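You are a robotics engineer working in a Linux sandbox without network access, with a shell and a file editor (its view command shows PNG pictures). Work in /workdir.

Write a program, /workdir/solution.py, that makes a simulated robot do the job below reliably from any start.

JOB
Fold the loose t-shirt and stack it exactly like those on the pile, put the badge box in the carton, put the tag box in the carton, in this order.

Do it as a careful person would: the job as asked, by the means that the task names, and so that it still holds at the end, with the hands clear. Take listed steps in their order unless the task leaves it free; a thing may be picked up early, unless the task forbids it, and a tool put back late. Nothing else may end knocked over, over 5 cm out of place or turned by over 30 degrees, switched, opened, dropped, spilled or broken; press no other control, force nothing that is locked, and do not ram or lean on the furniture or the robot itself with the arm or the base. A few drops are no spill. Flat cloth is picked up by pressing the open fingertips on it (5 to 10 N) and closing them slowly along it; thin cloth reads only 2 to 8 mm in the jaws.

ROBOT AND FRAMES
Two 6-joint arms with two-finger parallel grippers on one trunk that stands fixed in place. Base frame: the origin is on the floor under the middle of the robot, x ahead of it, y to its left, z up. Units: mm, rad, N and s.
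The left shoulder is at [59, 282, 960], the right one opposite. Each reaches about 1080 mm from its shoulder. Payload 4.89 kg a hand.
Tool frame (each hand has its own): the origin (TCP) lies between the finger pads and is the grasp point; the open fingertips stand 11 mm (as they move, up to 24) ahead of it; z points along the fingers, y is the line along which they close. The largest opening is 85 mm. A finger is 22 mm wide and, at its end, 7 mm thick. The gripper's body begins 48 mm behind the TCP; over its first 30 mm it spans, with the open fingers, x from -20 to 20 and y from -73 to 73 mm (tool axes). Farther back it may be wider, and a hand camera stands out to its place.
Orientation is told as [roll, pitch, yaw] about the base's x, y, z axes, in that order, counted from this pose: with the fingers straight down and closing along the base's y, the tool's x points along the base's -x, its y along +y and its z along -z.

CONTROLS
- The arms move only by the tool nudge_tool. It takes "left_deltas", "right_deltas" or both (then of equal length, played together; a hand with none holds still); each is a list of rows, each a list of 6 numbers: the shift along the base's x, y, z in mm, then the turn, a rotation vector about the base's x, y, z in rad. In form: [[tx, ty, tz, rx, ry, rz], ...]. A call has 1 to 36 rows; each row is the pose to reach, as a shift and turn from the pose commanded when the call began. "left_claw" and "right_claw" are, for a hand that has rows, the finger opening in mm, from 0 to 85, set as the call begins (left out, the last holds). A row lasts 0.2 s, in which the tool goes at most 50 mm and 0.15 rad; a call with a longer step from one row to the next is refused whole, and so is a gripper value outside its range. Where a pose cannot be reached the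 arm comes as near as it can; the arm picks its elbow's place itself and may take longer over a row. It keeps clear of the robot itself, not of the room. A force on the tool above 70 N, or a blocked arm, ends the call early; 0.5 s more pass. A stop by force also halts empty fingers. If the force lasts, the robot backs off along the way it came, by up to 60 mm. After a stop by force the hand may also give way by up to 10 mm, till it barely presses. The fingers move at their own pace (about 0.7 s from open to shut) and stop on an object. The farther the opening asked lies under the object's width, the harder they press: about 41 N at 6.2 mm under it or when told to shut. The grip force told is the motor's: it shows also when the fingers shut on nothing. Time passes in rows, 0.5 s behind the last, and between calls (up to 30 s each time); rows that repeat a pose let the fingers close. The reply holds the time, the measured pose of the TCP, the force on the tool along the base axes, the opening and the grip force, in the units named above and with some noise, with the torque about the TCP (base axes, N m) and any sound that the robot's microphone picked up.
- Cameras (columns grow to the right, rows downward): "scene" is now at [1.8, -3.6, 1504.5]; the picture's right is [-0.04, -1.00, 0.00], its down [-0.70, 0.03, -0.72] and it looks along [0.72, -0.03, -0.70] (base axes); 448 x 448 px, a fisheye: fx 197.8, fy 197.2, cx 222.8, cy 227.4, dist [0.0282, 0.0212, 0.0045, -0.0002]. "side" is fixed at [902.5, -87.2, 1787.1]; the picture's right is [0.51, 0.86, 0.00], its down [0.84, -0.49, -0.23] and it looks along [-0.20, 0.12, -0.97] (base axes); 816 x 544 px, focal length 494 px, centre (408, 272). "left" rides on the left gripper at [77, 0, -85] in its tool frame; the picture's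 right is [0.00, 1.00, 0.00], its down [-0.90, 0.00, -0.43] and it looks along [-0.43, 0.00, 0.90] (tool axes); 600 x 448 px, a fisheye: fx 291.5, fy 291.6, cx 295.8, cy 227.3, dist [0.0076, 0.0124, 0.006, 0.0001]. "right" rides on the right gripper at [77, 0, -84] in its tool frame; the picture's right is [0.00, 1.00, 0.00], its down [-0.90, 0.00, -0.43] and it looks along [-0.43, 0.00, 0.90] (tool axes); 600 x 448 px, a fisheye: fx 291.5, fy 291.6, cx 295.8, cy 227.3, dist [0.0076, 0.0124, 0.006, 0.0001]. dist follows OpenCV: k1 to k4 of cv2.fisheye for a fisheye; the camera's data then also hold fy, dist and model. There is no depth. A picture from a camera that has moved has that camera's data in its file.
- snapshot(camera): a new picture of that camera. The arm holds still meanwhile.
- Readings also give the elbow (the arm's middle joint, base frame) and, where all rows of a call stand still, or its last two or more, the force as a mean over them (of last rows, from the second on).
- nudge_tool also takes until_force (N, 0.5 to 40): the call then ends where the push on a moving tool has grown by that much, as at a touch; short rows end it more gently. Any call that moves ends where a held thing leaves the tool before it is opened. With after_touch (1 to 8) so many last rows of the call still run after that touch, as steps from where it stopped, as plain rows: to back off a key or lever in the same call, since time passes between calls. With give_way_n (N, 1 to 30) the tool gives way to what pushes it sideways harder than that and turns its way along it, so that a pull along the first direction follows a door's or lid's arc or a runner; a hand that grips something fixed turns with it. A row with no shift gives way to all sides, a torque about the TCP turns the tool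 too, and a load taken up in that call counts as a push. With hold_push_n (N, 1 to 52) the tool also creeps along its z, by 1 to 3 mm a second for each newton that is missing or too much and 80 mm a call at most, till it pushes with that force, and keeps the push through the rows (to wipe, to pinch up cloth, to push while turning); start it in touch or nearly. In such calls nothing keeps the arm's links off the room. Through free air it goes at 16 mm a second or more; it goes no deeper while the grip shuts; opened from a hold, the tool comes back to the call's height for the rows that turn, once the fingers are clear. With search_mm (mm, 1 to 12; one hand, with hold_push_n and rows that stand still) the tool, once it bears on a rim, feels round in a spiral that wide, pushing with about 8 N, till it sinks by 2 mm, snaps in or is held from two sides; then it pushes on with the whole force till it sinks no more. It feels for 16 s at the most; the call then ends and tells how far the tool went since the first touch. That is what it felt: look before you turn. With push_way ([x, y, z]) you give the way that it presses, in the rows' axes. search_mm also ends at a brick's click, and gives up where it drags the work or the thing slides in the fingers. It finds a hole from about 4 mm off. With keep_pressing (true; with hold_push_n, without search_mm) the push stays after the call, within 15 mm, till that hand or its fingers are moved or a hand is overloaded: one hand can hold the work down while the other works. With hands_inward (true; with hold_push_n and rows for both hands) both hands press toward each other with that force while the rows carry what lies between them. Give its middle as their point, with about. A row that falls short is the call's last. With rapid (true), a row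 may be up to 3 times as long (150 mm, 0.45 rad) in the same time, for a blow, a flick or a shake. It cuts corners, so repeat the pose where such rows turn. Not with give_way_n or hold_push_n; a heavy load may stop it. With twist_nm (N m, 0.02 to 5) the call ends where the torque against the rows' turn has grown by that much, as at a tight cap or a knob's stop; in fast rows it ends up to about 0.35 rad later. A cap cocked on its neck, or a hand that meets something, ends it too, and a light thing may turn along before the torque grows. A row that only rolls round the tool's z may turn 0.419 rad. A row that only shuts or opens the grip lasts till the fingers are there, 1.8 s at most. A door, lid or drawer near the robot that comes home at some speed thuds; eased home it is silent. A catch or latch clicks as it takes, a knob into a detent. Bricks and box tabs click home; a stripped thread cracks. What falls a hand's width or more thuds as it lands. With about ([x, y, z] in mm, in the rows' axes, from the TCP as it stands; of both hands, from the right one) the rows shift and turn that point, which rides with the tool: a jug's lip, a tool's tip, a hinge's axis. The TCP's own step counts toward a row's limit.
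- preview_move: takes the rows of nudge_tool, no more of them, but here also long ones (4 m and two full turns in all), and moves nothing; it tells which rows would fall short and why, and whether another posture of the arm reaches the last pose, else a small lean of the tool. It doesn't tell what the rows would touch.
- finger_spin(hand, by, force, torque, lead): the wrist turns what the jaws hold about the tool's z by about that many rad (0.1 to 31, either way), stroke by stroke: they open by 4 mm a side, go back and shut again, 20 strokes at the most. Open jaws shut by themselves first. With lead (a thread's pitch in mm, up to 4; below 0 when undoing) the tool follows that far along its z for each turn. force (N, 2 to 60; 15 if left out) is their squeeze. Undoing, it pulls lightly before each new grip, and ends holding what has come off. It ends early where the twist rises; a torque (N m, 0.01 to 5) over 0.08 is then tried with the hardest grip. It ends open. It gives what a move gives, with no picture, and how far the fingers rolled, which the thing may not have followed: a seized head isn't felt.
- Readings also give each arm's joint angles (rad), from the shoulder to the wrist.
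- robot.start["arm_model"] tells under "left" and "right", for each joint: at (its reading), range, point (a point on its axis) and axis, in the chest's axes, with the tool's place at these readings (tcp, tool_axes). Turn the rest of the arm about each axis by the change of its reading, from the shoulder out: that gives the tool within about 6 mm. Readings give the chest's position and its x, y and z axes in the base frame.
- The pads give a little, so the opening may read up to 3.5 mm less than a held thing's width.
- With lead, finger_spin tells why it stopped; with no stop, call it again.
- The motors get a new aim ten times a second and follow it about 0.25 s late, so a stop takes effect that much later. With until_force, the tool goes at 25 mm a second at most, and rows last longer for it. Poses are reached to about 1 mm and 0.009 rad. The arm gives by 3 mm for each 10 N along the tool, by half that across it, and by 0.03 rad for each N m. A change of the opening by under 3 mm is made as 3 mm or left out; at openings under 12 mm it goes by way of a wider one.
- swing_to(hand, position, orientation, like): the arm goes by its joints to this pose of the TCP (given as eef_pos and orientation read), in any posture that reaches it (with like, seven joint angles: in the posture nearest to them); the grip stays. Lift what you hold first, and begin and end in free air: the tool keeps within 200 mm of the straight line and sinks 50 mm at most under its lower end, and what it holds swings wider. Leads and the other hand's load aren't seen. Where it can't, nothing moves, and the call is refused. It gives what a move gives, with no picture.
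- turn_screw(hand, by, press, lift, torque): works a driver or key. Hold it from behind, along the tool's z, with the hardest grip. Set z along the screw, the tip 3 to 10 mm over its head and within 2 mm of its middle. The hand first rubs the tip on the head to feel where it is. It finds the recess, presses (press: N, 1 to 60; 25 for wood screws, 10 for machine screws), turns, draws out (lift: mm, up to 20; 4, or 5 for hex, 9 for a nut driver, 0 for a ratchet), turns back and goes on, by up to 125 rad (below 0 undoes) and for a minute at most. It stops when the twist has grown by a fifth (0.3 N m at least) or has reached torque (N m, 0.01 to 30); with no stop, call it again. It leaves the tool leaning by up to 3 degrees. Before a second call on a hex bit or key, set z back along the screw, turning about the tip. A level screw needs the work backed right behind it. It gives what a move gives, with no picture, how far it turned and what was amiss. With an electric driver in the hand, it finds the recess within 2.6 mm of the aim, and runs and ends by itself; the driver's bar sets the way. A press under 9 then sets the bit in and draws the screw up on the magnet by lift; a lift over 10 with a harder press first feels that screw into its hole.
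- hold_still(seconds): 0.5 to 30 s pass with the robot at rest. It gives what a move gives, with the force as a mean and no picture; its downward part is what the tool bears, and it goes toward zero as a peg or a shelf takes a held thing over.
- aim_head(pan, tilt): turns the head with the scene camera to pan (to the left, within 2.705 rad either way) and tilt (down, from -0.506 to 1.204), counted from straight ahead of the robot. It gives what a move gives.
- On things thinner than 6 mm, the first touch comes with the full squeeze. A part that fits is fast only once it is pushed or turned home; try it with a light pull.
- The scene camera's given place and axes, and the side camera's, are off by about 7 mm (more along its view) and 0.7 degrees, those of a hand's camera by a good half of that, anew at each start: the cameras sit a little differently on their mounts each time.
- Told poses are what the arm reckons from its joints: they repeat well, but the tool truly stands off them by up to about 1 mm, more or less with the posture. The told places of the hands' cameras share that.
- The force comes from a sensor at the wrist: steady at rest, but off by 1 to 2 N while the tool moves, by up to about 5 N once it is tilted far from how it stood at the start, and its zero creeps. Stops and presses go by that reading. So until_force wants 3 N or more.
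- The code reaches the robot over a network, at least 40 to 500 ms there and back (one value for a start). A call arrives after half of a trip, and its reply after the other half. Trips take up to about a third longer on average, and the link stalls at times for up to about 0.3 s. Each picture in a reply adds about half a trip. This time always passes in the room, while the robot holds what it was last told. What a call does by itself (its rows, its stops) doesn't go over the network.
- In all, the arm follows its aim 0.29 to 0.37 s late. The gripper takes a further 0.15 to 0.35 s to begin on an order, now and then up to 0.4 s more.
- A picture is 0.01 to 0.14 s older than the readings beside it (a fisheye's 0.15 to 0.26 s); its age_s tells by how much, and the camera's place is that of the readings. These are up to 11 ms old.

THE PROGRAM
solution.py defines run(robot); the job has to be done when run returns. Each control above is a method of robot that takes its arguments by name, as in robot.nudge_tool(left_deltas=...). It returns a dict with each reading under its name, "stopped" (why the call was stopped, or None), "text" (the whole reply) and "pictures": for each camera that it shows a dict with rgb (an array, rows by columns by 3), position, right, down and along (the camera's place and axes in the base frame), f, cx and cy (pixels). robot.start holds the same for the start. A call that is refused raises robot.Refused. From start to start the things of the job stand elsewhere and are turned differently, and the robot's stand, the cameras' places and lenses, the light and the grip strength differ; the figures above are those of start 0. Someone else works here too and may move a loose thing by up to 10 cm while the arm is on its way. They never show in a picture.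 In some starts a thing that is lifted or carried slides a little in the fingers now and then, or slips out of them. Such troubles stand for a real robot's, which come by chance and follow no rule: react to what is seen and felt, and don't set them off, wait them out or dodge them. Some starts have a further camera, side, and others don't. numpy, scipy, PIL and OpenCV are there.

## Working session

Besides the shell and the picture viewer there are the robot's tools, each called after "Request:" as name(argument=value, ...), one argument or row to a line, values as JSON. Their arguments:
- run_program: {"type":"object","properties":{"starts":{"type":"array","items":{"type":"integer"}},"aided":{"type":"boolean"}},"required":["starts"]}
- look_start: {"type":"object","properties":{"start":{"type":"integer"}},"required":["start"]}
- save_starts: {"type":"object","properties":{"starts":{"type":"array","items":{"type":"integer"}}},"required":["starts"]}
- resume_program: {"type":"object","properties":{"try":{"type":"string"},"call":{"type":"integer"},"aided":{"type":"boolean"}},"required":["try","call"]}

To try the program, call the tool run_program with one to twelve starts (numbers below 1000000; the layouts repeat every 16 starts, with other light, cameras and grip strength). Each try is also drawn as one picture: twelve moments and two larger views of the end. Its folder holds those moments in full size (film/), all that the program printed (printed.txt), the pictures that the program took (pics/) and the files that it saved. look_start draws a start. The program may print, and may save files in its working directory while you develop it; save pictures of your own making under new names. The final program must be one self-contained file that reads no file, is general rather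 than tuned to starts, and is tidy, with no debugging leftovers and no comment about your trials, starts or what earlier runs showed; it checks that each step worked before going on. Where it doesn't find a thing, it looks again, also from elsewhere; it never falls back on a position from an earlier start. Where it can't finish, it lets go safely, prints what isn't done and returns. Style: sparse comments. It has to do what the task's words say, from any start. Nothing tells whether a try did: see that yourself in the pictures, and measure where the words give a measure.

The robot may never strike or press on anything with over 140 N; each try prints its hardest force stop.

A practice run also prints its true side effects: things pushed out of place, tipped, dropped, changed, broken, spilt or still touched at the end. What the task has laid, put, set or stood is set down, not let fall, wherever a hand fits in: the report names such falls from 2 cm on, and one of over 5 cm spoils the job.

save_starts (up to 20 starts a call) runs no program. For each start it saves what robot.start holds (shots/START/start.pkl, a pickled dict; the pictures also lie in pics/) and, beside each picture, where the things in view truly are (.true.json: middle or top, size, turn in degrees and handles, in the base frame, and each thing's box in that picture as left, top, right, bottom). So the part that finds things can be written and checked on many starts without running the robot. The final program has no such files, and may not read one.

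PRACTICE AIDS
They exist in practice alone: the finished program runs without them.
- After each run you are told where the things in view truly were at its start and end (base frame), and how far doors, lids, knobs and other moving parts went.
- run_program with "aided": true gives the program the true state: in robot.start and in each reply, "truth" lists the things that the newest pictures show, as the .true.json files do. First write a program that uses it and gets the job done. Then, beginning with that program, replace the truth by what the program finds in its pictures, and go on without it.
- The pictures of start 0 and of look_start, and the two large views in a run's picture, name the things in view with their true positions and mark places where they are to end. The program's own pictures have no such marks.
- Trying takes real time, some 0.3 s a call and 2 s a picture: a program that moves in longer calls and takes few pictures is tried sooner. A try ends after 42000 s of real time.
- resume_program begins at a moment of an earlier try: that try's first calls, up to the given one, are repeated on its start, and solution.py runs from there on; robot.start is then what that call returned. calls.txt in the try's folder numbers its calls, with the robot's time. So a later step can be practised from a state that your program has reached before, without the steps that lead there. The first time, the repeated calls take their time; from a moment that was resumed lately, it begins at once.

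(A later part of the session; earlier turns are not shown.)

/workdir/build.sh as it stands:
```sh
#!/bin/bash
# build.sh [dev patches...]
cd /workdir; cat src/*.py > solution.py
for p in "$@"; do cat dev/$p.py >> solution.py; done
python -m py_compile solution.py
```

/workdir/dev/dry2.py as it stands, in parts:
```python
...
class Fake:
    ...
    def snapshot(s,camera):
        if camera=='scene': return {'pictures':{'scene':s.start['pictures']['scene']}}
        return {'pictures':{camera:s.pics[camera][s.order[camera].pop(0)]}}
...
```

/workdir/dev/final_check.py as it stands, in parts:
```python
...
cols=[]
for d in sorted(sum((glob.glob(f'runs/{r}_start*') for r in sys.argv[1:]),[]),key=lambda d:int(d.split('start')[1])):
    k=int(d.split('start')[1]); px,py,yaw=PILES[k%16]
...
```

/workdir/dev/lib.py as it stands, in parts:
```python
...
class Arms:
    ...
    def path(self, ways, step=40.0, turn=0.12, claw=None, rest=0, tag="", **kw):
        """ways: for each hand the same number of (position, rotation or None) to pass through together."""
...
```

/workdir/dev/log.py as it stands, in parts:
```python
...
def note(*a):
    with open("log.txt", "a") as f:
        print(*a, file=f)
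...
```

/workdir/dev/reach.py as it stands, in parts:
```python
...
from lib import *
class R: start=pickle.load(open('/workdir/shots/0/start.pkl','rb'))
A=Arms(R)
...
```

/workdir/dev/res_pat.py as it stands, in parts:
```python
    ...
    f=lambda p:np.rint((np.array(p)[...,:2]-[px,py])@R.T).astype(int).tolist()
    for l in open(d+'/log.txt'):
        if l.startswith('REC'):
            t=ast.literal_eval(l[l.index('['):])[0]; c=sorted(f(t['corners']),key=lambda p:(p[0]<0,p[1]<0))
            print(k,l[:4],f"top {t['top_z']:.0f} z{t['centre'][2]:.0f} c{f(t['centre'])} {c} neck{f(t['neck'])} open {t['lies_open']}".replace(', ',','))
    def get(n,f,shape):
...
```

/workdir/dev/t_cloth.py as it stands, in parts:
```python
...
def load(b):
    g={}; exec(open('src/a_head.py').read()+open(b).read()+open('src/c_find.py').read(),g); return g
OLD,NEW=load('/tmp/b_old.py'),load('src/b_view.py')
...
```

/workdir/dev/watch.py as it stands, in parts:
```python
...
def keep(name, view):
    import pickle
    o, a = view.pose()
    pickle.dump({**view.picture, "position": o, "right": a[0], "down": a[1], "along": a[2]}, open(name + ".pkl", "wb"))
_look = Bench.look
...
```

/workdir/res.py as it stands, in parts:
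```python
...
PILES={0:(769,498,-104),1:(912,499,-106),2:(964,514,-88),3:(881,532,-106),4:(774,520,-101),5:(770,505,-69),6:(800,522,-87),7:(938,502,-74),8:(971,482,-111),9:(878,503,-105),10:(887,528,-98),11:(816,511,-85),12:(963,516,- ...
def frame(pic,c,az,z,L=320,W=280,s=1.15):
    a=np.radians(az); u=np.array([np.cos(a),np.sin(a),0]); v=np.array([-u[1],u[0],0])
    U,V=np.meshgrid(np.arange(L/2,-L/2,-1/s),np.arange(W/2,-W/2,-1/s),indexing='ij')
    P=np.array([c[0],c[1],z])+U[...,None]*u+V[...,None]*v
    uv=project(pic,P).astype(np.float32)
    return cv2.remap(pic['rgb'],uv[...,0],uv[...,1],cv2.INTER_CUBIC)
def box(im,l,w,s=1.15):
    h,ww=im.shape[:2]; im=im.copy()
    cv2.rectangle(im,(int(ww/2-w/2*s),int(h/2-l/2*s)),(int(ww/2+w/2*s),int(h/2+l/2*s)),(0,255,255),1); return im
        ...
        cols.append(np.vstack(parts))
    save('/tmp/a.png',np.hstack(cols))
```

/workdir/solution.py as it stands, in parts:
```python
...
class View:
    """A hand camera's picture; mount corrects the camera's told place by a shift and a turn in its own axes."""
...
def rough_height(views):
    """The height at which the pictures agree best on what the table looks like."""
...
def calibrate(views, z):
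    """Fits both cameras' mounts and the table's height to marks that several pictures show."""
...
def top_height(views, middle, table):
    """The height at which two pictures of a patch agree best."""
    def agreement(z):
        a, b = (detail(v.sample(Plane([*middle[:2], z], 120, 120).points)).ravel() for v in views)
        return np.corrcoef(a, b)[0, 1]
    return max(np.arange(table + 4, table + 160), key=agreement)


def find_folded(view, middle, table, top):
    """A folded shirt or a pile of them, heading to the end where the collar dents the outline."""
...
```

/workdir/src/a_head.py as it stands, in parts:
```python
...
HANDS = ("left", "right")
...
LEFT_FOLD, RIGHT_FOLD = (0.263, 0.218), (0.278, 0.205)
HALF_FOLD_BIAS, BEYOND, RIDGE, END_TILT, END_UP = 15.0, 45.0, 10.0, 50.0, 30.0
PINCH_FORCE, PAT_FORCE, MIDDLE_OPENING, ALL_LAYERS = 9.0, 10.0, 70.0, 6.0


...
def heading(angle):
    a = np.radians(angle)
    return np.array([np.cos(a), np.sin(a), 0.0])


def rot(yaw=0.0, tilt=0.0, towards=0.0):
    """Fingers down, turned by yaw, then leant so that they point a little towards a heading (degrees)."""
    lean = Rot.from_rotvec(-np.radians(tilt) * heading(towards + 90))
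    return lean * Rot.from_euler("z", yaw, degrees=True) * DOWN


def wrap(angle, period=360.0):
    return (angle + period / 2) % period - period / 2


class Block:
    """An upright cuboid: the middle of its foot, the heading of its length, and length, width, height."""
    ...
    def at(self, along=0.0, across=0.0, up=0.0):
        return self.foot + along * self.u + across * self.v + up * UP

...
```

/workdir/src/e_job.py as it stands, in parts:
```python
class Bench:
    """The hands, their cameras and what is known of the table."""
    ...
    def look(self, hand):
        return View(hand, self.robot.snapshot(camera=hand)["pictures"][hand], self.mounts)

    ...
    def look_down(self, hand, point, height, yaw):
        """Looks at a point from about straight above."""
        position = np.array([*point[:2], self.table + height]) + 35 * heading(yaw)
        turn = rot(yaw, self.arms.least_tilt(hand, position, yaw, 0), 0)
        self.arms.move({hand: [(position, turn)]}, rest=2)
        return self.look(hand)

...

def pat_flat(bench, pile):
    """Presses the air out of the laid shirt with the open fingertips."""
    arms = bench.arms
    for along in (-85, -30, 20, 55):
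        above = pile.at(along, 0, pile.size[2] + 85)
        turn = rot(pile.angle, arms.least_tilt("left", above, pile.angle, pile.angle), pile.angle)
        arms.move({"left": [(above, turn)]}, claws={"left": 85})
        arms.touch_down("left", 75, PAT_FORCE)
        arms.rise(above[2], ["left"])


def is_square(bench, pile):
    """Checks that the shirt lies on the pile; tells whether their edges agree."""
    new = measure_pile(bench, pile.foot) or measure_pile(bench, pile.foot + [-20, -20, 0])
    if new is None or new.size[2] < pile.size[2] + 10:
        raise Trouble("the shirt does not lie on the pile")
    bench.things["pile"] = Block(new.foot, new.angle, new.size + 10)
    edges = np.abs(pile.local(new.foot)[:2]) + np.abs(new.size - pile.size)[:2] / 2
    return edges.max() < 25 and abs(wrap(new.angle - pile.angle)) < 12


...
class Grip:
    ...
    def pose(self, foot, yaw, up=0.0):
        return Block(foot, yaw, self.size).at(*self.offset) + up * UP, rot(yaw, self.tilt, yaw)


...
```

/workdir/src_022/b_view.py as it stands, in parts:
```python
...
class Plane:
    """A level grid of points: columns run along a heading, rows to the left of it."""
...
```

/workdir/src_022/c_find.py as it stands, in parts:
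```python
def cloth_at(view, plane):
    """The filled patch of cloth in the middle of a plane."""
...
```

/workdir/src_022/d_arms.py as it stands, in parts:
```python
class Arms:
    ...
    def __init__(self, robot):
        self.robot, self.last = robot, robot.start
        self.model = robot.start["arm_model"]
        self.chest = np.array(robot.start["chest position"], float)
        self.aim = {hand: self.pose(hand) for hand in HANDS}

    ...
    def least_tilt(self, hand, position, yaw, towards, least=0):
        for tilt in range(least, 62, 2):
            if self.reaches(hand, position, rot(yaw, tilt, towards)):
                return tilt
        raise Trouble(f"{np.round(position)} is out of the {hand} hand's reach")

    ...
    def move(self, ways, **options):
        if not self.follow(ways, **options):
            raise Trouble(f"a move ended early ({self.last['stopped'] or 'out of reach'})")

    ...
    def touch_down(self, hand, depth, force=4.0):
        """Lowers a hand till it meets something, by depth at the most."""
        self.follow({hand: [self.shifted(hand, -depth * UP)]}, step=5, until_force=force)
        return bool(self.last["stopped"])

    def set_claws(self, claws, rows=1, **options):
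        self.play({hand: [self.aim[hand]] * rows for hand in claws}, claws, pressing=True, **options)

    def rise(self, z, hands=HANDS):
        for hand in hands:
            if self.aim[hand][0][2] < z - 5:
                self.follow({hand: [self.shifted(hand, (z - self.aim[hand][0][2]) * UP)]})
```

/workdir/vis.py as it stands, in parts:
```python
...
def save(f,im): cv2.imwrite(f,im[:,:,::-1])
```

```bash
cd /workdir && cat > dev/spread.py <<'E'


def spread(bench, pile, along, first=40, force=4.0, steps=(62, 85)):
    arms = bench.arms
    above = pile.at(along, 0, pile.size[2] + 85)
    turn = rot(pile.angle, arms.least_tilt("left", above, pile.angle, pile.angle), pile.angle)
    arms.move({"left": [(above, turn)]}, claws={"left": first})
    arms.touch_down("left", 75, force)
    for opening in steps:
        arms.set_claws({"left": opening}, rows=3, hold_push_n=force)
    arms.rise(above[2], ["left"])


def record(bench, pile, tag):
    keep("top" + tag, bench.look_down("left", pile.foot, 290, -90))
    keep("flank" + tag, bench.look("right"))
    note("REC" + tag, [t for t in bench.robot.snapshot(camera="left").get("truth", []) if t["name"] == "yellow t-shirt"])


def run(robot):
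    import pickle
    first = pickle.load(open("/workdir/shots/0/start.pkl", "rb")) if False else START0
    for key in ("arm_model", "chest position"):
        robot.start.setdefault(key, first[key])
    bench = Bench(robot); bench.table = 745.0
    here = np.array(robot.start["left_eef_pos"])
    px, py, yaw = min(CANDIDATES, key=lambda c: np.linalg.norm(Block([c[0], c[1], 0], c[2] + 90, [1, 1, 1]).at(-150)[:2] - here[:2]))
    pile = Block([px, py, 745], yaw + 90, [220, 183, 36])
    bench.arms.move({"right": [([720, 150, 850], rot(70, 60, 70))]}, rest=1)
    plan(bench, pile)


def plan(bench, pile):
    record(bench, pile, "0")
    spread(bench, pile, 55)
    record(bench, pile, "1")
    spread(bench, pile, 88)
    pat_flat(bench, pile)
    record(bench, pile, "2")
E
python - <<'E'
import pickle,json,numpy as np,sys
sys.path.insert(0,'/workdir')
from res import PILES
PILES[15]=(827,526,-71)
s=pickle.load(open('shots/0/start.pkl','rb'))
conv=lambda o:o.tolist() if isinstance(o,np.ndarray) else o
d=json.loads(json.dumps({k:s[k] for k in ('arm_model','chest position')},default=conv))
t=open('dev/spread.py').read().replace('''    import pickle
    first = pickle.load(open("/workdir/shots/0/start.pkl", "rb")) if False else START0
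''','    first = START0\n')
open('dev/spread.py','w').write(t+f'\n\nSTART0 = {d!r}\nCANDIDATES = {[PILES[k] for k in (0,14,8,15)]!r}\n')
E
./build.sh log watch spread
```

```text
(no output)
```

Request:
resume_program(
  try="028_start1024",
  call=36,
  aided=true,
)

```text
start 1024: the program ran to its end; ended at 141 s after 35 calls; force stops 0; side effects: none; picture: runs/029_start1024/film.png
truly, at the start (base frame, mm): yellow t-shirt middle [841.0, 99.0, 747.0], its own corners (two of the hem, then the upper outer ends) [[610.0, 265.0, 747.0], [610.0, -68.0, 747.0], [956.0, -154.0, 748.0], [956.0, 351.0, 748.0]], the middle of its top edge [1044.0, 99.0, 747.0], 100% lying open; badge box middle [781.0, -135.0, 758.0], turned -101.0 degrees; order carton top [955.0, -259.0, 749.0], turned -74.0 degrees; tag box middle [714.0, 332.0, 758.0], turned -65.0 degrees; folded yellow t-shirt middle [769.0, 498.0, 776.0], turned -104.0 degrees; folded yellow t-shirt middle [767.0, 500.0, 755.0], turned -107.0 degrees
truly, at the end (base frame, mm): yellow t-shirt middle [767.0, 495.0, 799.0], its own corners (two of the hem, then the upper outer ends) [[831.0, 492.0, 790.0], [829.0, 482.0, 792.0], [828.0, 522.0, 797.0], [805.0, 417.0, 801.0]], the middle of its top edge [880.0, 463.0, 788.0], 27% lying open; badge box middle [781.0, -135.0, 758.0], turned -101.0 degrees; order carton top [955.0, -259.0, 749.0], turned -74.0 degrees; tag box middle [714.0, 332.0, 758.0], turned -65.0 degrees; folded yellow t-shirt middle [769.0, 498.0, 776.0], turned -104.0 degrees; folded yellow t-shirt middle [767.0, 500.0, 755.0], turned -107.0 degrees
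```

```bash
cd /workdir && cp solution_028.py solution.py; cat > dev/res_one.py <<'E'
import sys,glob,pickle,ast; sys.path.insert(0,'/workdir')
from res import *
PILES[15]=(827,526,-71)
rows=[]
for r in sys.argv[1:]:
  for d in glob.glob(f'runs/{r}_start*'):
    k=int(d.split('start')[1]); px,py,yaw=PILES[k%16]; a=np.radians(yaw+90); R=np.array([[np.cos(a),np.sin(a)],[-np.sin(a),np.cos(a)]])
    f=lambda p:np.rint((np.array(p)[...,:2]-[px,py])@R.T).astype(int).tolist()
    for l in open(d+'/log.txt'):
        if l.startswith('REC'):
            t=ast.literal_eval(l[l.index('['):])[0]; c=sorted(f(t['corners']),key=lambda p:(p[0]<0,p[1]<0))
            print(k,l[:4],f"top {t['top_z']:.0f} z{t['centre'][2]:.0f} c{f(t['centre'])} {c} neck{f(t['neck'])}".replace(', ',','))
    ims=[box(frame(pickle.load(open(p,'rb')),(px,py),yaw+90,803,L=270,W=250,s=1.3),229,189,1.3) for p in sorted(glob.glob(d+'/top?.pkl'))]
    rows.append(np.hstack(ims))
w=max(r.shape[1] for r in rows)
save('/tmp/a.png',np.vstack([np.pad(r,((0,0),(0,w-r.shape[1]),(0,0))) for r in rows]))
E
python dev/res_one.py 029; grep -E "touch_down|set_claws" runs/029_start1024/log.txt | head -6 | cut -c1-100
```

```text
1024 REC0 top 831 z803 c[-4,-3] [[108,67],[104,-95],[-102,75],[-105,-76]] neck[108,2]
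1024 REC1 top 828 z801 c[-2,-4] [[111,72],[104,-102],[-101,76],[-105,-76]] neck[110,-4]
1024 REC2 top 821 z799 c[-1,-3] [[118,74],[105,-103],[-102,77],[-107,-77]] neck[116,-7]
[  92.1   977] touch_down l:[822.6, 484.5, 821.1] F[-0.2, -0.5, 3.4] o40.3 g0.3 ! stopped in row 11 
[  94.1  1030] set_claws  l:[822.4, 484.7, 818.3] F[-0.3, -0.5, 2.6] o62.4 g0.5  
[  95.9  1073] set_claws  l:[822.5, 485.0, 812.9] F[-0.1, 0.0, 1.4] o85.1 g0.2  
[ 107.2  1152] touch_down l:[854.4, 476.0, 812.4] F[-0.3, 0.0, 1.8] o40.3 g0.3 ! stopped in row 13 (
[ 109.0  1193] set_claws  l:[854.4, 475.8, 808.6] F[-0.4, -0.5, 3.0] o62.4 g0.8  
[ 110.8  1228] set_claws  l:[854.4, 476.2, 803.4] F[-0.2, -0.4, 0.8] o85.1 g0.0  
```

View /tmp/a.png

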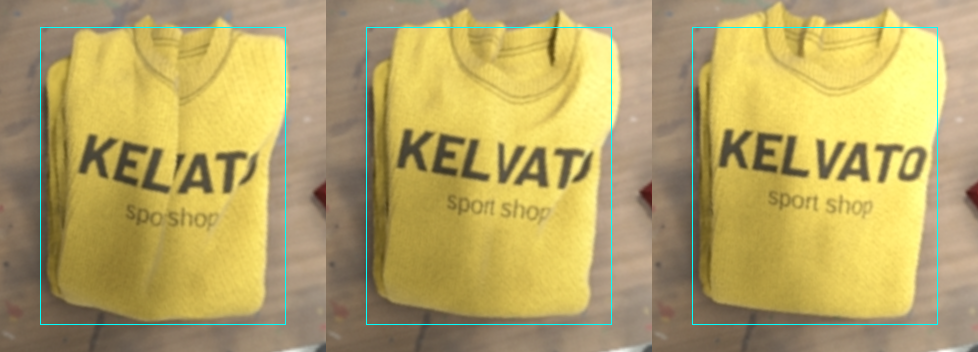

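```bash
cd /workdir && python - <<'E'
t=open('dev/spread.py').read()
t=t.replace('''    record(bench, pile, "0")
    spread(bench, pile, 55)
    record(bench, pile, "1")
    spread(bench, pile, 88)
    pat_flat(bench, pile)
    record(bench, pile, "2")''','''    spread(bench, pile, 88)
    record(bench, pile, "0")
    spread(bench, pile, 55)
    record(bench, pile, "1")
    pat_flat(bench, pile)
    record(bench, pile, "2")''')
open('dev/spread.py','w').write(t)
E
./build.sh log watch spread
```

```text
(no output)
```

Request:
resume_program(
  try="028_start1024",
  call=36,
  aided=true,
)

```text
start 1024: the program ran to its end; ended at 143 s after 35 calls; force stops 0; side effects: none; picture: runs/030_start1024/film.png
truly, at the start (base frame, mm): yellow t-shirt middle [841.0, 99.0, 747.0], its own corners (two of the hem, then the upper outer ends) [[610.0, 265.0, 747.0], [610.0, -68.0, 747.0], [956.0, -154.0, 748.0], [956.0, 351.0, 748.0]], the middle of its top edge [1044.0, 99.0, 747.0], 100% lying open; badge box middle [781.0, -135.0, 758.0], turned -101.0 degrees; order carton top [955.0, -259.0, 749.0], turned -74.0 degrees; tag box middle [714.0, 332.0, 758.0], turned -65.0 degrees; folded yellow t-shirt middle [769.0, 498.0, 776.0], turned -104.0 degrees; folded yellow t-shirt middle [767.0, 500.0, 755.0], turned -107.0 degrees
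truly, at the end (base frame, mm): yellow t-shirt middle [768.0, 498.0, 799.0], its own corners (two of the hem, then the upper outer ends) [[832.0, 495.0, 790.0], [830.0, 486.0, 793.0], [828.0, 526.0, 796.0], [808.0, 420.0, 801.0]], the middle of its top edge [883.0, 467.0, 786.0], 27% lying open; badge box middle [781.0, -135.0, 758.0], turned -101.0 degrees; order carton top [955.0, -259.0, 749.0], turned -74.0 degrees; tag box middle [714.0, 332.0, 758.0], turned -65.0 degrees; folded yellow t-shirt middle [769.0, 498.0, 776.0], turned -104.0 degrees; folded yellow t-shirt middle [767.0, 500.0, 755.0], turned -107.0 degrees
```

Request:
resume_program(
  try="027_start1022",
  call=36,
  aided=true,
)

```text
start 1022: the program ran to its end; ended at 139 s after 35 calls; force stops 0; side effects: none; picture: runs/031_start1022/film.png
truly, at the start (base frame, mm): yellow t-shirt middle [841.0, 99.0, 747.0], its own corners (two of the hem, then the upper outer ends) [[610.0, 265.0, 747.0], [610.0, -68.0, 747.0], [956.0, -154.0, 748.0], [956.0, 351.0, 748.0]], the middle of its top edge [1044.0, 99.0, 747.0], 100% lying open; badge box middle [734.0, -141.0, 758.0], turned -113.0 degrees; order carton top [958.0, -259.0, 749.0], turned -108.0 degrees; tag box middle [761.0, 343.0, 758.0], turned -99.0 degrees; folded yellow t-shirt middle [966.0, 467.0, 776.0], turned -78.0 degrees; folded yellow t-shirt middle [965.0, 477.0, 755.0], turned -80.0 degrees
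truly, at the end (base frame, mm): yellow t-shirt middle [962.0, 470.0, 800.0], its own corners (two of the hem, then the upper outer ends) [[1028.0, 480.0, 792.0], [1020.0, 497.0, 804.0], [1003.0, 501.0, 799.0], [1028.0, 424.0, 799.0]], the middle of its top edge [1073.0, 497.0, 789.0], 26% lying open; badge box middle [734.0, -141.0, 758.0], turned -113.0 degrees; order carton top [958.0, -259.0, 749.0], turned -108.0 degrees; tag box middle [761.0, 343.0, 758.0], turned -99.0 degrees; folded yellow t-shirt middle [966.0, 467.0, 776.0], turned -78.0 degrees; folded yellow t-shirt middle [965.0, 477.0, 755.0], turned -80.0 degrees
```

```bash
cd /workdir && cp solution_028.py solution.py; python dev/res_one.py 030 031
```

```text
1024 REC0 top 831 z802 c[-3,-3] [[110,76],[103,-99],[-102,75],[-105,-76]] neck[106,-1]
1024 REC1 top 823 z801 c[-2,-1] [[115,82],[106,-98],[-102,75],[-104,-75]] neck[114,-1]
1024 REC2 top 819 z799 c[-1,0] [[116,86],[107,-98],[-103,76],[-106,-77]] neck[118,-3]
1022 REC0 top 825 z803 c[-5,2] [[99,92],[110,-83],[-98,79],[-97,-80]] neck[107,4]
1022 REC1 top 823 z802 c[-3,4] [[101,97],[113,-80],[-97,80],[-95,-79]] neck[110,7]
1022 REC2 top 821 z800 c[-3,4] [[102,97],[113,-81],[-99,79],[-97,-78]] neck[111,7]
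```

View /tmp/a.png

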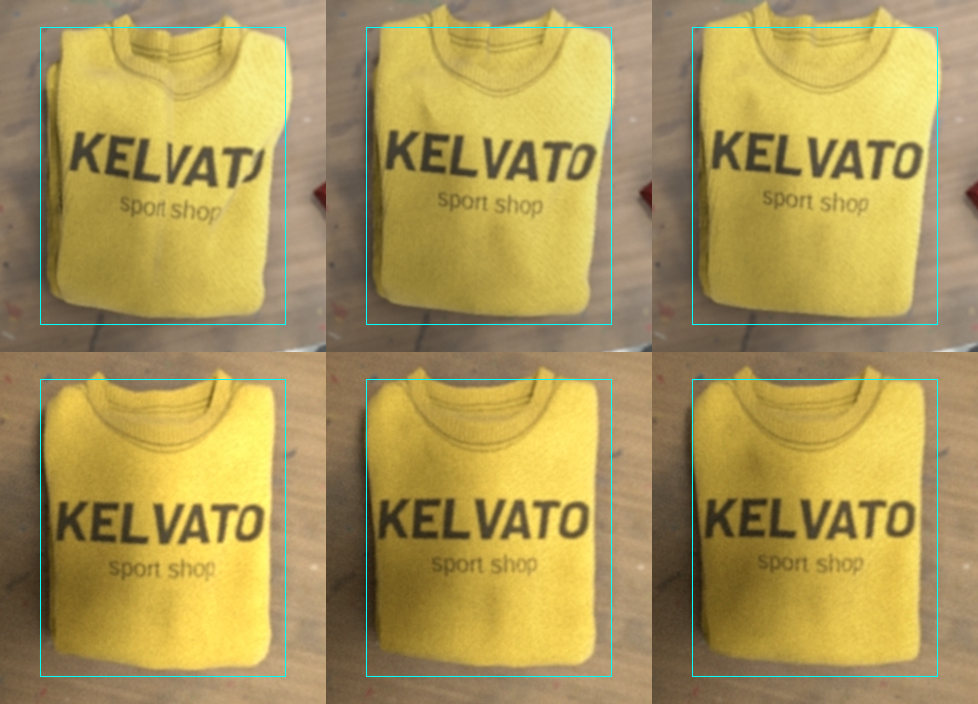

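```bash
cd /workdir && python - <<'E'
s=open('src/e_job.py').read()
a=s.index('def pat_flat'); b=s.index('def is_square')
s=s[:a]+'''def smooth_out(bench, pile):
    """Spreads the fingertips on the collar to draw out any pleat, then pats the shirt flat."""
    arms = bench.arms
    spreads = [(along, SPREAD_FORCE, (40, 62, 85)) for along in (85, 52)]
    pats = [(along, PAT_FORCE, (85,)) for along in (-85, -30, 20, 55)]
    for along, force, openings in spreads + pats:
        above = pile.at(along, 0, pile.size[2] + 85)
        turn = rot(pile.angle, arms.least_tilt("left", above, pile.angle, pile.angle), pile.angle)
        arms.move({"left": [(above, turn)]}, claws={"left": openings[0]})
        if arms.touch_down("left", 75, force):
            for opening in openings[1:]:
                arms.set_claws({"left": opening}, rows=3, hold_push_n=force)
        arms.rise(above[2], ["left"])


'''+s[b:]
s=s.replace('pat_flat(bench, pile)','smooth_out(bench, pile)')
open('src/e_job.py','w').write(s)
s=open('src/a_head.py').read()
s=s.replace('''PINCH_FORCE, PAT_FORCE, MIDDLE_OPENING, ALL_LAYERS = 9.0, 10.0, 70.0, 6.0
''','''PINCH_FORCE, SPREAD_FORCE, PAT_FORCE = 9.0, 4.0, 10.0
MIDDLE_OPENING, ALL_LAYERS = 70.0, 6.0
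''').replace('= 15.0, 45.0, 10.0, 50.0, 30.0','= 15.0, 45.0, 6.0, 50.0, 30.0')
open('src/a_head.py','w').write(s)
E
./build.sh log && timeout 400 python dev/dry2.py 8 2>&1 | tail -4; ./build.sh && cp solution.py solution_032.py && diff solution_028.py solution.py
cat > /tmp/c.py <<'E'
import sys,glob; sys.path.insert(0,'/workdir')
import vis
exec(''.join(open(f'src/{n}.py').read() for n in ('a_head','b_view','c_find')))
d='runs/028_start1024'; m={h:np.zeros(6) for h in HANDS}
V=[View(h,vis.load(sorted(glob.glob(f'{d}/pics/*_{h}.png'))[i]),m) for i in (1,2,3) for h in HANDS]
calibrate(V,calibrate(V,rough_height(V[:4])))
W=[View('left',vis.load(f'{d}/pics/{n}_left.png'),m) for n in ('063','065')]
for z in (743,744,745,746):
  for dx in (-2,2):
    mid=np.array([769+dx,499,z*1.]); b=find_folded(W[1],mid,z,top_height(W,mid,z)); print(z,dx,b.foot.round(),round(b.angle),b.size)
E
python /tmp/c.py
```

```text
stopped: the shirt does not lie on the pile; not done: fold and stack the t-shirt, put the badge box in the carton, put the tag box in the carton
22,23c22,24
< HALF_FOLD_BIAS, BEYOND, RIDGE, END_TILT, END_UP = 15.0, 45.0, 10.0, 50.0, 30.0
< PINCH_FORCE, PAT_FORCE, MIDDLE_OPENING, ALL_LAYERS = 9.0, 10.0, 70.0, 6.0
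---
> HALF_FOLD_BIAS, BEYOND, RIDGE, END_TILT, END_UP = 15.0, 45.0, 6.0, 50.0, 30.0
> PINCH_FORCE, SPREAD_FORCE, PAT_FORCE = 9.0, 4.0, 10.0
> MIDDLE_OPENING, ALL_LAYERS = 70.0, 6.0
673,674c674,675
< def pat_flat(bench, pile):
<     """Presses the air out of the laid shirt with the open fingertips."""
---
> def smooth_out(bench, pile):
>     """Spreads the fingertips on the collar to draw out any pleat, then pats the shirt flat."""
676c677,679
<     for along in (-85, -30, 20, 55):
---
>     spreads = [(along, SPREAD_FORCE, (40, 62, 85)) for along in (85, 52)]
>     pats = [(along, PAT_FORCE, (85,)) for along in (-85, -30, 20, 55)]
>     for along, force, openings in spreads + pats:
679,680c682,685
<         arms.move({"left": [(above, turn)]}, claws={"left": 85})
<         arms.touch_down("left", 75, PAT_FORCE)
---
>         arms.move({"left": [(above, turn)]}, claws={"left": openings[0]})
>         if arms.touch_down("left", 75, force):
>             for opening in openings[1:]:
>                 arms.set_claws({"left": opening}, rows=3, hold_push_n=force)
930c935
<         pat_flat(bench, pile)
---
>         smooth_out(bench, pile)
743 -2 [772. 496. 743.] -17 [227. 170.  69.]
743 2 [772. 496. 743.] -17 [227. 170.  69.]
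744 -2 [772. 496. 744.] -17 [227. 170.  68.]
744 2 [772. 496. 744.] -17 [227. 170.  68.]
745 -2 [772. 496. 745.] -17 [227. 170.  67.]
745 2 [772. 496. 745.] -17 [227. 170.  67.]
746 -2 [772. 496. 746.] -17 [227. 170.  66.]
746 2 [772. 496. 746.] -17 [227. 170.  66.]
```

```bash
cd /workdir && cat > /tmp/c2.py <<'E'
import sys,glob; sys.path.insert(0,'/workdir')
import vis
from res import PILES
PILES[15]=(827,526,-71)
exec(''.join(open(f'src/{n}.py').read() for n in ('a_head','b_view','c_find')))
for d in sorted(glob.glob('runs/028_start*')+glob.glob('runs/027_start1022')):
    k=int(d.split('start')[1]); px,py,yaw=PILES[k%16]; m={h:np.zeros(6) for h in HANDS}
    L=[View('left',vis.load(f),m) for f in sorted(glob.glob(d+'/pics/*_left.png'))[4:]]
    over=[v for v in L if np.hypot(v.pose()[0][0]-px,v.pose()[0][1]-py)<200 and v.pose()[0][2]>1080 and abs(v.told[0][0])>0.7]
    out=[]
    for v,z in ((over[1],773),(over[-1],804)):
        mask=cloth_at(v,Plane([px,py,z],460,460)); centre,_,turn=cv2.minAreaRect(cv2.findNonZero(mask)); cells=np.argwhere(mask)[:,::-1]-centre
        def dent(angle):
            along,across=cells@heading(angle)[:2],np.abs(cells@heading(angle+90)[:2])
            return np.ptp(along)+3*(along[across<65].max()-along[across<20].max())
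        A=sorted(turn+np.arange(0,360,90),key=lambda a:abs(wrap(a-yaw-90)))
        out.append([round(dent(a)) for a in A])
    print(k,out)
E
python /tmp/c2.py
```

```text
1022 [[250, 187, 185, 222], [261, 176, 187, 229]]
1024 [[254, 189, 187, 226], [250, 194, 201, 233]]
1025 [[251, 187, 188, 224], [266, 195, 206, 236]]
1026 [[252, 188, 188, 224], [258, 195, 195, 227]]
1027 [[251, 187, 185, 222], [258, 190, 184, 229]]
1028 [[249, 186, 184, 222], [256, 208, 199, 232]]
1029 [[250, 189, 186, 224], [270, 214, 191, 235]]
1030 [[248, 192, 187, 222], [262, 208, 209, 230]]
1031 [[247, 187, 184, 220], [261, 216, 194, 227]]
1032 [[251, 185, 186, 223], [253, 208, 210, 225]]
1033 [[247, 183, 182, 219], [263, 177, 174, 228]]
1034 [[250, 187, 189, 223], [271, 197, 208, 233]]
1035 [[251, 189, 187, 224], [259, 204, 207, 230]]
```

```bash
cd /workdir && cmp solution.py solution_032.py && echo same && wc solution.py && ls runs 2>/dev/null | tail -5; ls
```

```text
same
  946  5614 45751 solution.py
028_start1034
028_start1035
029_start1024
030_start1024
031_start1022
__pycache__
build.sh
dev
mont.py
pics
res.py
res2.py
res3.py
res4.sh
runs
shots
solution.py
solution_024.py
solution_027.py
solution_028.py
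solution_032.py
src
src_015
src_022
start0
strips.py
summ.py
top.py
vis.py
```

Request:
run_program(
  starts=[1036,1037,1038,1039,1040,1041,1042,1043,1044,1045,1046,1047],
)

```text
start 1036: the program ran to its end; ended at 261 s after 126 calls; force stops 0; side effects: none; picture: runs/032_start1036/film.png
truly, at the start (base frame, mm): yellow t-shirt middle [841.0, 99.0, 747.0], its own corners (two of the hem, then the upper outer ends) [[610.0, 266.0, 747.0], [610.0, -67.0, 747.0], [956.0, -153.0, 748.0], [956.0, 351.0, 748.0]], the middle of its top edge [1044.0, 99.0, 747.0], 100% lying open; badge box middle [842.0, -166.0, 758.0], turned -102.0 degrees; order carton top [894.0, -321.0, 749.0], turned -96.0 degrees; tag box middle [695.0, 350.0, 758.0], turned -66.0 degrees
truly, at the end (base frame, mm): yellow t-shirt middle [954.0, 520.0, 798.0], its own corners (two of the hem, then the upper outer ends) [[1030.0, 504.0, 792.0], [1030.0, 504.0, 798.0], [1030.0, 554.0, 797.0], [989.0, 449.0, 802.0]], the middle of its top edge [1066.0, 494.0, 788.0], 28% lying open; badge box middle [923.0, -322.0, 762.0], turned 174.0 degrees; order carton top [894.0, -321.0, 749.0], turned -96.0 degrees; tag box middle [853.0, -315.0, 762.0], turned -96.0 degrees; carton middle [894.0, -321.0, 767.0], turned -96.0 degrees; folded yellow t-shirt middle [963.0, 517.0, 776.0], turned -107.0 degrees

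start 1037: the program ran to its end; ended at 243 s after 126 calls; force stops 0; side effects: none; picture: runs/032_start1037/film.png
truly, at the start (base frame, mm): yellow t-shirt middle [841.0, 99.0, 747.0], its own corners (two of the hem, then the upper outer ends) [[610.0, 266.0, 747.0], [610.0, -67.0, 747.0], [956.0, -153.0, 748.0], [956.0, 351.0, 748.0]], the middle of its top edge [1044.0, 99.0, 747.0], 100% lying open; badge box middle [823.0, -151.0, 758.0], turned -59.0 degrees; order carton top [875.0, -328.0, 749.0], turned -104.0 degrees; tag box middle [744.0, 316.0, 758.0], turned -100.0 degrees
truly, at the end (base frame, mm): yellow t-shirt middle [846.0, 489.0, 798.0], its own corners (two of the hem, then the upper outer ends) [[925.0, 504.0, 793.0], [915.0, 490.0, 796.0], [906.0, 541.0, 796.0], [895.0, 418.0, 799.0]], the middle of its top edge [964.0, 464.0, 787.0], 27% lying open; badge box middle [905.0, -334.0, 762.0], turned -14.0 degrees; order carton top [876.0, -328.0, 749.0], turned -104.0 degrees; tag box middle [847.0, -321.0, 762.0], turned -103.0 degrees; folded yellow t-shirt middle [851.0, 490.0, 776.0], turned -94.0 degrees; folded yellow t-shirt middle [849.0, 489.0, 755.0], turned -97.0 degrees; carton middle [876.0, -328.0, 767.0], turned -104.0 degrees

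start 1038: the program ran to its end; ended at 257 s after 137 calls; force stops 0; side effects: none; picture: runs/032_start1038/film.png
truly, at the start (base frame, mm): yellow t-shirt middle [841.0, 99.0, 747.0], its own corners (two of the hem, then the upper outer ends) [[610.0, 265.0, 747.0], [610.0, -68.0, 747.0], [956.0, -154.0, 748.0], [956.0, 351.0, 748.0]], the middle of its top edge [1044.0, 99.0, 747.0], 100% lying open; badge box middle [734.0, -141.0, 758.0], turned -113.0 degrees; order carton top [958.0, -259.0, 749.0], turned -108.0 degrees; tag box middle [761.0, 343.0, 758.0], turned -99.0 degrees; carton middle [958.0, -259.0, 767.0], turned -108.0 degrees
truly, at the end (base frame, mm): yellow t-shirt middle [961.0, 468.0, 797.0], its own corners (two of the hem, then the upper outer ends) [[1020.0, 501.0, 794.0], [1031.0, 478.0, 791.0], [1021.0, 534.0, 790.0], [1037.0, 419.0, 801.0]], the middle of its top edge [1082.0, 488.0, 786.0], 28% lying open; badge box middle [994.0, -270.0, 762.0], turned 162.0 degrees; order carton top [959.0, -259.0, 749.0], turned -108.0 degrees; tag box middle [924.0, -247.0, 762.0], turned 162.0 degrees; folded yellow t-shirt middle [966.0, 467.0, 776.0], turned -78.0 degrees

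start 1039: the program ran to its end; ended at 241 s after 126 calls; force stops 0; side effects: none; picture: runs/032_start1039/film.png
truly, at the start (base frame, mm): yellow t-shirt middle [841.0, 99.0, 747.0], its own corners (two of the hem, then the upper outer ends) [[610.0, 265.0, 747.0], [610.0, -68.0, 747.0], [956.0, -154.0, 748.0], [956.0, 351.0, 748.0]], the middle of its top edge [1044.0, 99.0, 747.0], 100% lying open; badge box middle [850.0, -162.0, 758.0], turned -92.0 degrees; order carton top [871.0, -343.0, 749.0], turned -75.0 degrees; tag box middle [682.0, 312.0, 758.0], turned -71.0 degrees; carton middle [871.0, -343.0, 767.0], turned -75.0 degrees
truly, at the end (base frame, mm): yellow t-shirt middle [827.0, 520.0, 800.0], its own corners (two of the hem, then the upper outer ends) [[888.0, 542.0, 788.0], [894.0, 547.0, 797.0], [873.0, 587.0, 795.0], [906.0, 487.0, 801.0]], the middle of its top edge [941.0, 546.0, 787.0], 27% lying open; badge box middle [901.0, -334.0, 762.0], turned -165.0 degrees; order carton top [871.0, -342.0, 749.0], turned -75.0 degrees; tag box middle [832.0, -353.0, 762.0], turned -76.0 degrees; folded yellow t-shirt middle [827.0, 526.0, 776.0], turned -71.0 degrees; folded yellow t-shirt middle [825.0, 532.0, 755.0], turned -74.0 degrees; carton middle [871.0, -342.0, 767.0], turned -75.0 degrees

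start 1040: the program ran to its end; ended at 265 s after 137 calls; force stops 0; side effects: none; picture: runs/032_start1040/film.png
truly, at the start (base frame, mm): yellow t-shirt middle [841.0, 99.0, 747.0], its own corners (two of the hem, then the upper outer ends) [[610.0, 265.0, 747.0], [610.0, -68.0, 747.0], [956.0, -154.0, 748.0], [956.0, 351.0, 748.0]], the middle of its top edge [1044.0, 99.0, 747.0], 100% lying open; badge box middle [781.0, -135.0, 758.0], turned -101.0 degrees; order carton top [955.0, -259.0, 749.0], turned -74.0 degrees; tag box middle [714.0, 332.0, 758.0], turned -65.0 degrees; folded yellow t-shirt middle [769.0, 498.0, 776.0], turned -104.0 degrees; folded yellow t-shirt middle [767.0, 500.0, 755.0], turned -107.0 degrees
truly, at the end (base frame, mm): yellow t-shirt middle [764.0, 502.0, 799.0], its own corners (two of the hem, then the upper outer ends) [[840.0, 496.0, 790.0], [839.0, 490.0, 795.0], [826.0, 533.0, 795.0], [797.0, 421.0, 800.0]], the middle of its top edge [882.0, 480.0, 788.0], 26% lying open; badge box middle [989.0, -249.0, 762.0], turned -164.0 degrees; order carton top [956.0, -259.0, 749.0], turned -74.0 degrees; tag box middle [921.0, -268.0, 762.0], turned -164.0 degrees; folded yellow t-shirt middle [769.0, 498.0, 776.0], turned -104.0 degrees; folded yellow t-shirt middle [767.0, 500.0, 755.0], turned -107.0 degrees

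start 1041: the program ran to its end; ended at 275 s after 150 calls; force stops 0; side effects: none; picture: runs/032_start1041/film.png
truly, at the start (base frame, mm): yellow t-shirt middle [841.0, 99.0, 747.0], its own corners (two of the hem, then the upper outer ends) [[610.0, 265.0, 747.0], [610.0, -68.0, 747.0], [956.0, -154.0, 748.0], [956.0, 351.0, 748.0]], the middle of its top edge [1044.0, 99.0, 747.0], 100% lying open; badge box middle [713.0, -109.0, 758.0], turned -100.0 degrees; order carton top [953.0, -320.0, 749.0], turned -97.0 degrees; tag box middle [694.0, 301.0, 758.0], turned -111.0 degrees; folded yellow t-shirt middle [912.0, 499.0, 776.0], turned -106.0 degrees; folded yellow t-shirt middle [910.0, 502.0, 755.0], turned -108.0 degrees; carton middle [953.0, -320.0, 767.0], turned -97.0 degrees
truly, at the end (base frame, mm): yellow t-shirt middle [905.0, 503.0, 800.0], its own corners (two of the hem, then the upper outer ends) [[973.0, 475.0, 796.0], [979.0, 487.0, 801.0], [965.0, 516.0, 796.0], [937.0, 429.0, 801.0]], the middle of its top edge [1018.0, 476.0, 789.0], 27% lying open; badge box middle [981.0, -321.0, 762.0], turned 173.0 degrees; order carton top [953.0, -320.0, 749.0], turned -97.0 degrees; tag box middle [910.0, -313.0, 762.0], turned -97.0 degrees; folded yellow t-shirt middle [912.0, 499.0, 776.0], turned -106.0 degrees; folded yellow t-shirt middle [910.0, 502.0, 755.0], turned -108.0 degrees; carton middle [953.0, -320.0, 767.0], turned -97.0 degrees

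start 1042: the program ran to its end; ended at 257 s after 137 calls; force stops 0; side effects: none; picture: runs/032_start1042/film.png
truly, at the start (base frame, mm): yellow t-shirt middle [841.0, 99.0, 747.0], its own corners (two of the hem, then the upper outer ends) [[610.0, 265.0, 747.0], [610.0, -68.0, 747.0], [956.0, -154.0, 748.0], [956.0, 351.0, 748.0]], the middle of its top edge [1044.0, 99.0, 747.0], 100% lying open; badge box middle [679.0, -129.0, 758.0], turned -78.0 degrees; order carton top [959.0, -283.0, 749.0], turned -119.0 degrees; tag box middle [778.0, 381.0, 758.0], turned -79.0 degrees; folded yellow t-shirt middle [964.0, 514.0, 776.0], turned -88.0 degrees; folded yellow t-shirt middle [963.0, 518.0, 755.0], turned -91.0 degrees; carton middle [959.0, -283.0, 767.0], turned -119.0 degrees
truly, at the end (base frame, mm): yellow t-shirt middle [954.0, 514.0, 800.0], its own corners (two of the hem, then the upper outer ends) [[1023.0, 513.0, 790.0], [1026.0, 533.0, 799.0], [1016.0, 561.0, 797.0], [1012.0, 460.0, 799.0]], the middle of its top edge [1066.0, 520.0, 788.0], 27% lying open; badge box middle [986.0, -295.0, 762.0], turned -29.0 degrees; order carton top [959.0, -283.0, 749.0], turned -119.0 degrees; tag box middle [933.0, -264.0, 762.0], turned -119.0 degrees; folded yellow t-shirt middle [964.0, 514.0, 776.0], turned -88.0 degrees

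start 1043: the program ran to its end; ended at 256 s after 135 calls; force stops 0; side effects: none; picture: runs/032_start1043/film.png
truly, at the start (base frame, mm): yellow t-shirt middle [841.0, 99.0, 747.0], its own corners (two of the hem, then the upper outer ends) [[610.0, 265.0, 747.0], [610.0, -68.0, 747.0], [956.0, -154.0, 748.0], [956.0, 351.0, 748.0]], the middle of its top edge [1044.0, 99.0, 747.0], 100% lying open; badge box middle [742.0, -192.0, 758.0], turned -100.0 degrees; order carton top [882.0, -335.0, 749.0], turned -119.0 degrees; tag box middle [669.0, 331.0, 758.0], turned -75.0 degrees; carton middle [882.0, -335.0, 767.0], turned -119.0 degrees
truly, at the end (base frame, mm): yellow t-shirt middle [874.0, 535.0, 799.0], its own corners (two of the hem, then the upper outer ends) [[948.0, 518.0, 791.0], [948.0, 523.0, 798.0], [949.0, 565.0, 800.0], [909.0, 463.0, 803.0]], the middle of its top edge [988.0, 511.0, 788.0], 28% lying open; badge box middle [912.0, -351.0, 762.0], turned 151.0 degrees; order carton top [882.0, -335.0, 749.0], turned -119.0 degrees; tag box middle [848.0, -315.0, 762.0], turned 151.0 degrees; folded yellow t-shirt middle [881.0, 532.0, 776.0], turned -106.0 degrees; carton middle [882.0, -335.0, 767.0], turned -119.0 degrees; folded yellow t-shirt middle [880.0, 536.0, 755.0], turned -109.0 degrees

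start 1044: the program ran to its end; ended at 240 s after 128 calls; force stops 0; side effects: none; picture: runs/032_start1044/film.png
truly, at the start (base frame, mm): yellow t-shirt middle [841.0, 99.0, 747.0], its own corners (two of the hem, then the upper outer ends) [[610.0, 265.0, 747.0], [610.0, -68.0, 747.0], [956.0, -154.0, 748.0], [956.0, 351.0, 748.0]], the middle of its top edge [1044.0, 99.0, 747.0], 100% lying open; badge box middle [725.0, -143.0, 758.0], turned -99.0 degrees; order carton top [892.0, -336.0, 749.0], turned -60.0 degrees; tag box middle [824.0, 316.0, 758.0], turned -97.0 degrees; folded yellow t-shirt middle [774.0, 520.0, 776.0], turned -101.0 degrees; folded yellow t-shirt middle [772.0, 519.0, 755.0], turned -103.0 degrees
truly, at the end (base frame, mm): yellow t-shirt middle [766.0, 523.0, 799.0], its own corners (two of the hem, then the upper outer ends) [[826.0, 550.0, 789.0], [828.0, 519.0, 791.0], [834.0, 557.0, 789.0], [817.0, 450.0, 800.0]], the middle of its top edge [885.0, 498.0, 788.0], 28% lying open; badge box middle [918.0, -318.0, 762.0], turned -150.0 degrees; order carton top [892.0, -336.0, 749.0], turned -60.0 degrees; tag box middle [861.0, -351.0, 762.0], turned -60.0 degrees; folded yellow t-shirt middle [774.0, 520.0, 776.0], turned -101.0 degrees; folded yellow t-shirt middle [772.0, 519.0, 755.0], turned -103.0 degrees; carton middle [892.0, -336.0, 767.0], turned -60.0 degrees

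start 1045: the program ran to its end; ended at 248 s after 128 calls; force stops 0; side effects: none; picture: runs/032_start1045/film.png
truly, at the start (base frame, mm): yellow t-shirt middle [841.0, 99.0, 747.0], its own corners (two of the hem, then the upper outer ends) [[610.0, 265.0, 747.0], [610.0, -68.0, 747.0], [956.0, -154.0, 748.0], [956.0, 351.0, 748.0]], the middle of its top edge [1044.0, 99.0, 747.0], 100% lying open; badge box middle [807.0, -151.0, 758.0], turned -84.0 degrees; order carton top [954.0, -313.0, 749.0], turned -110.0 degrees; tag box middle [722.0, 304.0, 758.0], turned -60.0 degrees; carton middle [954.0, -313.0, 767.0], turned -110.0 degrees; folded yellow t-shirt middle [770.0, 505.0, 776.0], turned -69.0 degrees; folded yellow t-shirt middle [768.0, 510.0, 755.0], turned -72.0 degrees
truly, at the end (base frame, mm): yellow t-shirt middle [769.0, 508.0, 798.0], its own corners (two of the hem, then the upper outer ends) [[827.0, 549.0, 790.0], [833.0, 527.0, 792.0], [827.0, 579.0, 790.0], [856.0, 470.0, 800.0]], the middle of its top edge [879.0, 556.0, 779.0], 28% lying open; badge box middle [987.0, -325.0, 762.0], turned -20.0 degrees; order carton top [954.0, -313.0, 749.0], turned -110.0 degrees; tag box middle [919.0, -301.0, 762.0], turned 159.0 degrees; folded yellow t-shirt middle [770.0, 506.0, 776.0], turned -69.0 degrees; folded yellow t-shirt middle [768.0, 510.0, 755.0], turned -72.0 degrees; carton middle [954.0, -313.0, 767.0], turned -110.0 degrees

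start 1046: the program ran to its end; ended at 255 s after 137 calls; force stops 0; side effects: none; picture: runs/032_start1046/film.png
truly, at the start (base frame, mm): yellow t-shirt middle [841.0, 99.0, 747.0], its own corners (two of the hem, then the upper outer ends) [[610.0, 265.0, 747.0], [610.0, -68.0, 747.0], [956.0, -154.0, 748.0], [956.0, 351.0, 748.0]], the middle of its top edge [1044.0, 99.0, 747.0], 100% lying open; badge box middle [801.0, -201.0, 758.0], turned -69.0 degrees; order carton top [965.0, -288.0, 749.0], turned -54.0 degrees; tag box middle [846.0, 347.0, 758.0], turned -110.0 degrees; folded yellow t-shirt middle [800.0, 522.0, 776.0], turned -87.0 degrees; folded yellow t-shirt middle [800.0, 527.0, 755.0], turned -89.0 degrees
truly, at the end (base frame, mm): yellow t-shirt middle [798.0, 522.0, 800.0], its own corners (two of the hem, then the upper outer ends) [[870.0, 545.0, 791.0], [852.0, 509.0, 797.0], [863.0, 574.0, 799.0], [872.0, 470.0, 804.0]], the middle of its top edge [920.0, 521.0, 784.0], 28% lying open; badge box middle [990.0, -270.0, 762.0], turned 37.0 degrees; order carton top [965.0, -288.0, 749.0], turned -54.0 degrees; tag box middle [930.0, -313.0, 762.0], turned -53.0 degrees; folded yellow t-shirt middle [800.0, 522.0, 776.0], turned -87.0 degrees; folded yellow t-shirt middle [800.0, 527.0, 755.0], turned -89.0 degrees

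start 1047: the program ran to its end; ended at 297 s after 126 calls; force stops 0; side effects: none; picture: runs/032_start1047/film.png
truly, at the start (base frame, mm): yellow t-shirt middle [841.0, 99.0, 747.0], its own corners (two of the hem, then the upper outer ends) [[610.0, 265.0, 747.0], [610.0, -68.0, 747.0], [956.0, -154.0, 748.0], [956.0, 351.0, 748.0]], the middle of its top edge [1044.0, 99.0, 747.0], 100% lying open; badge box middle [767.0, -172.0, 758.0], turned -82.0 degrees; order carton top [851.0, -328.0, 749.0], turned -87.0 degrees; tag box middle [780.0, 320.0, 758.0], turned -92.0 degrees; carton middle [851.0, -328.0, 767.0], turned -87.0 degrees
truly, at the end (base frame, mm): yellow t-shirt middle [936.0, 503.0, 799.0], its own corners (two of the hem, then the upper outer ends) [[1006.0, 527.0, 792.0], [997.0, 524.0, 799.0], [985.0, 567.0, 796.0], [1009.0, 461.0, 802.0]], the middle of its top edge [1050.0, 534.0, 786.0], 27% lying open; badge box middle [890.0, -325.0, 762.0], turned 3.0 degrees; order carton top [851.0, -328.0, 749.0], turned -87.0 degrees; tag box middle [814.0, -328.0, 762.0], turned -177.0 degrees; carton middle [851.0, -328.0, 767.0], turned -87.0 degrees; folded yellow t-shirt middle [939.0, 501.0, 776.0], turned -74.0 degrees; folded yellow t-shirt middle [937.0, 510.0, 755.0], turned -77.0 degrees
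```

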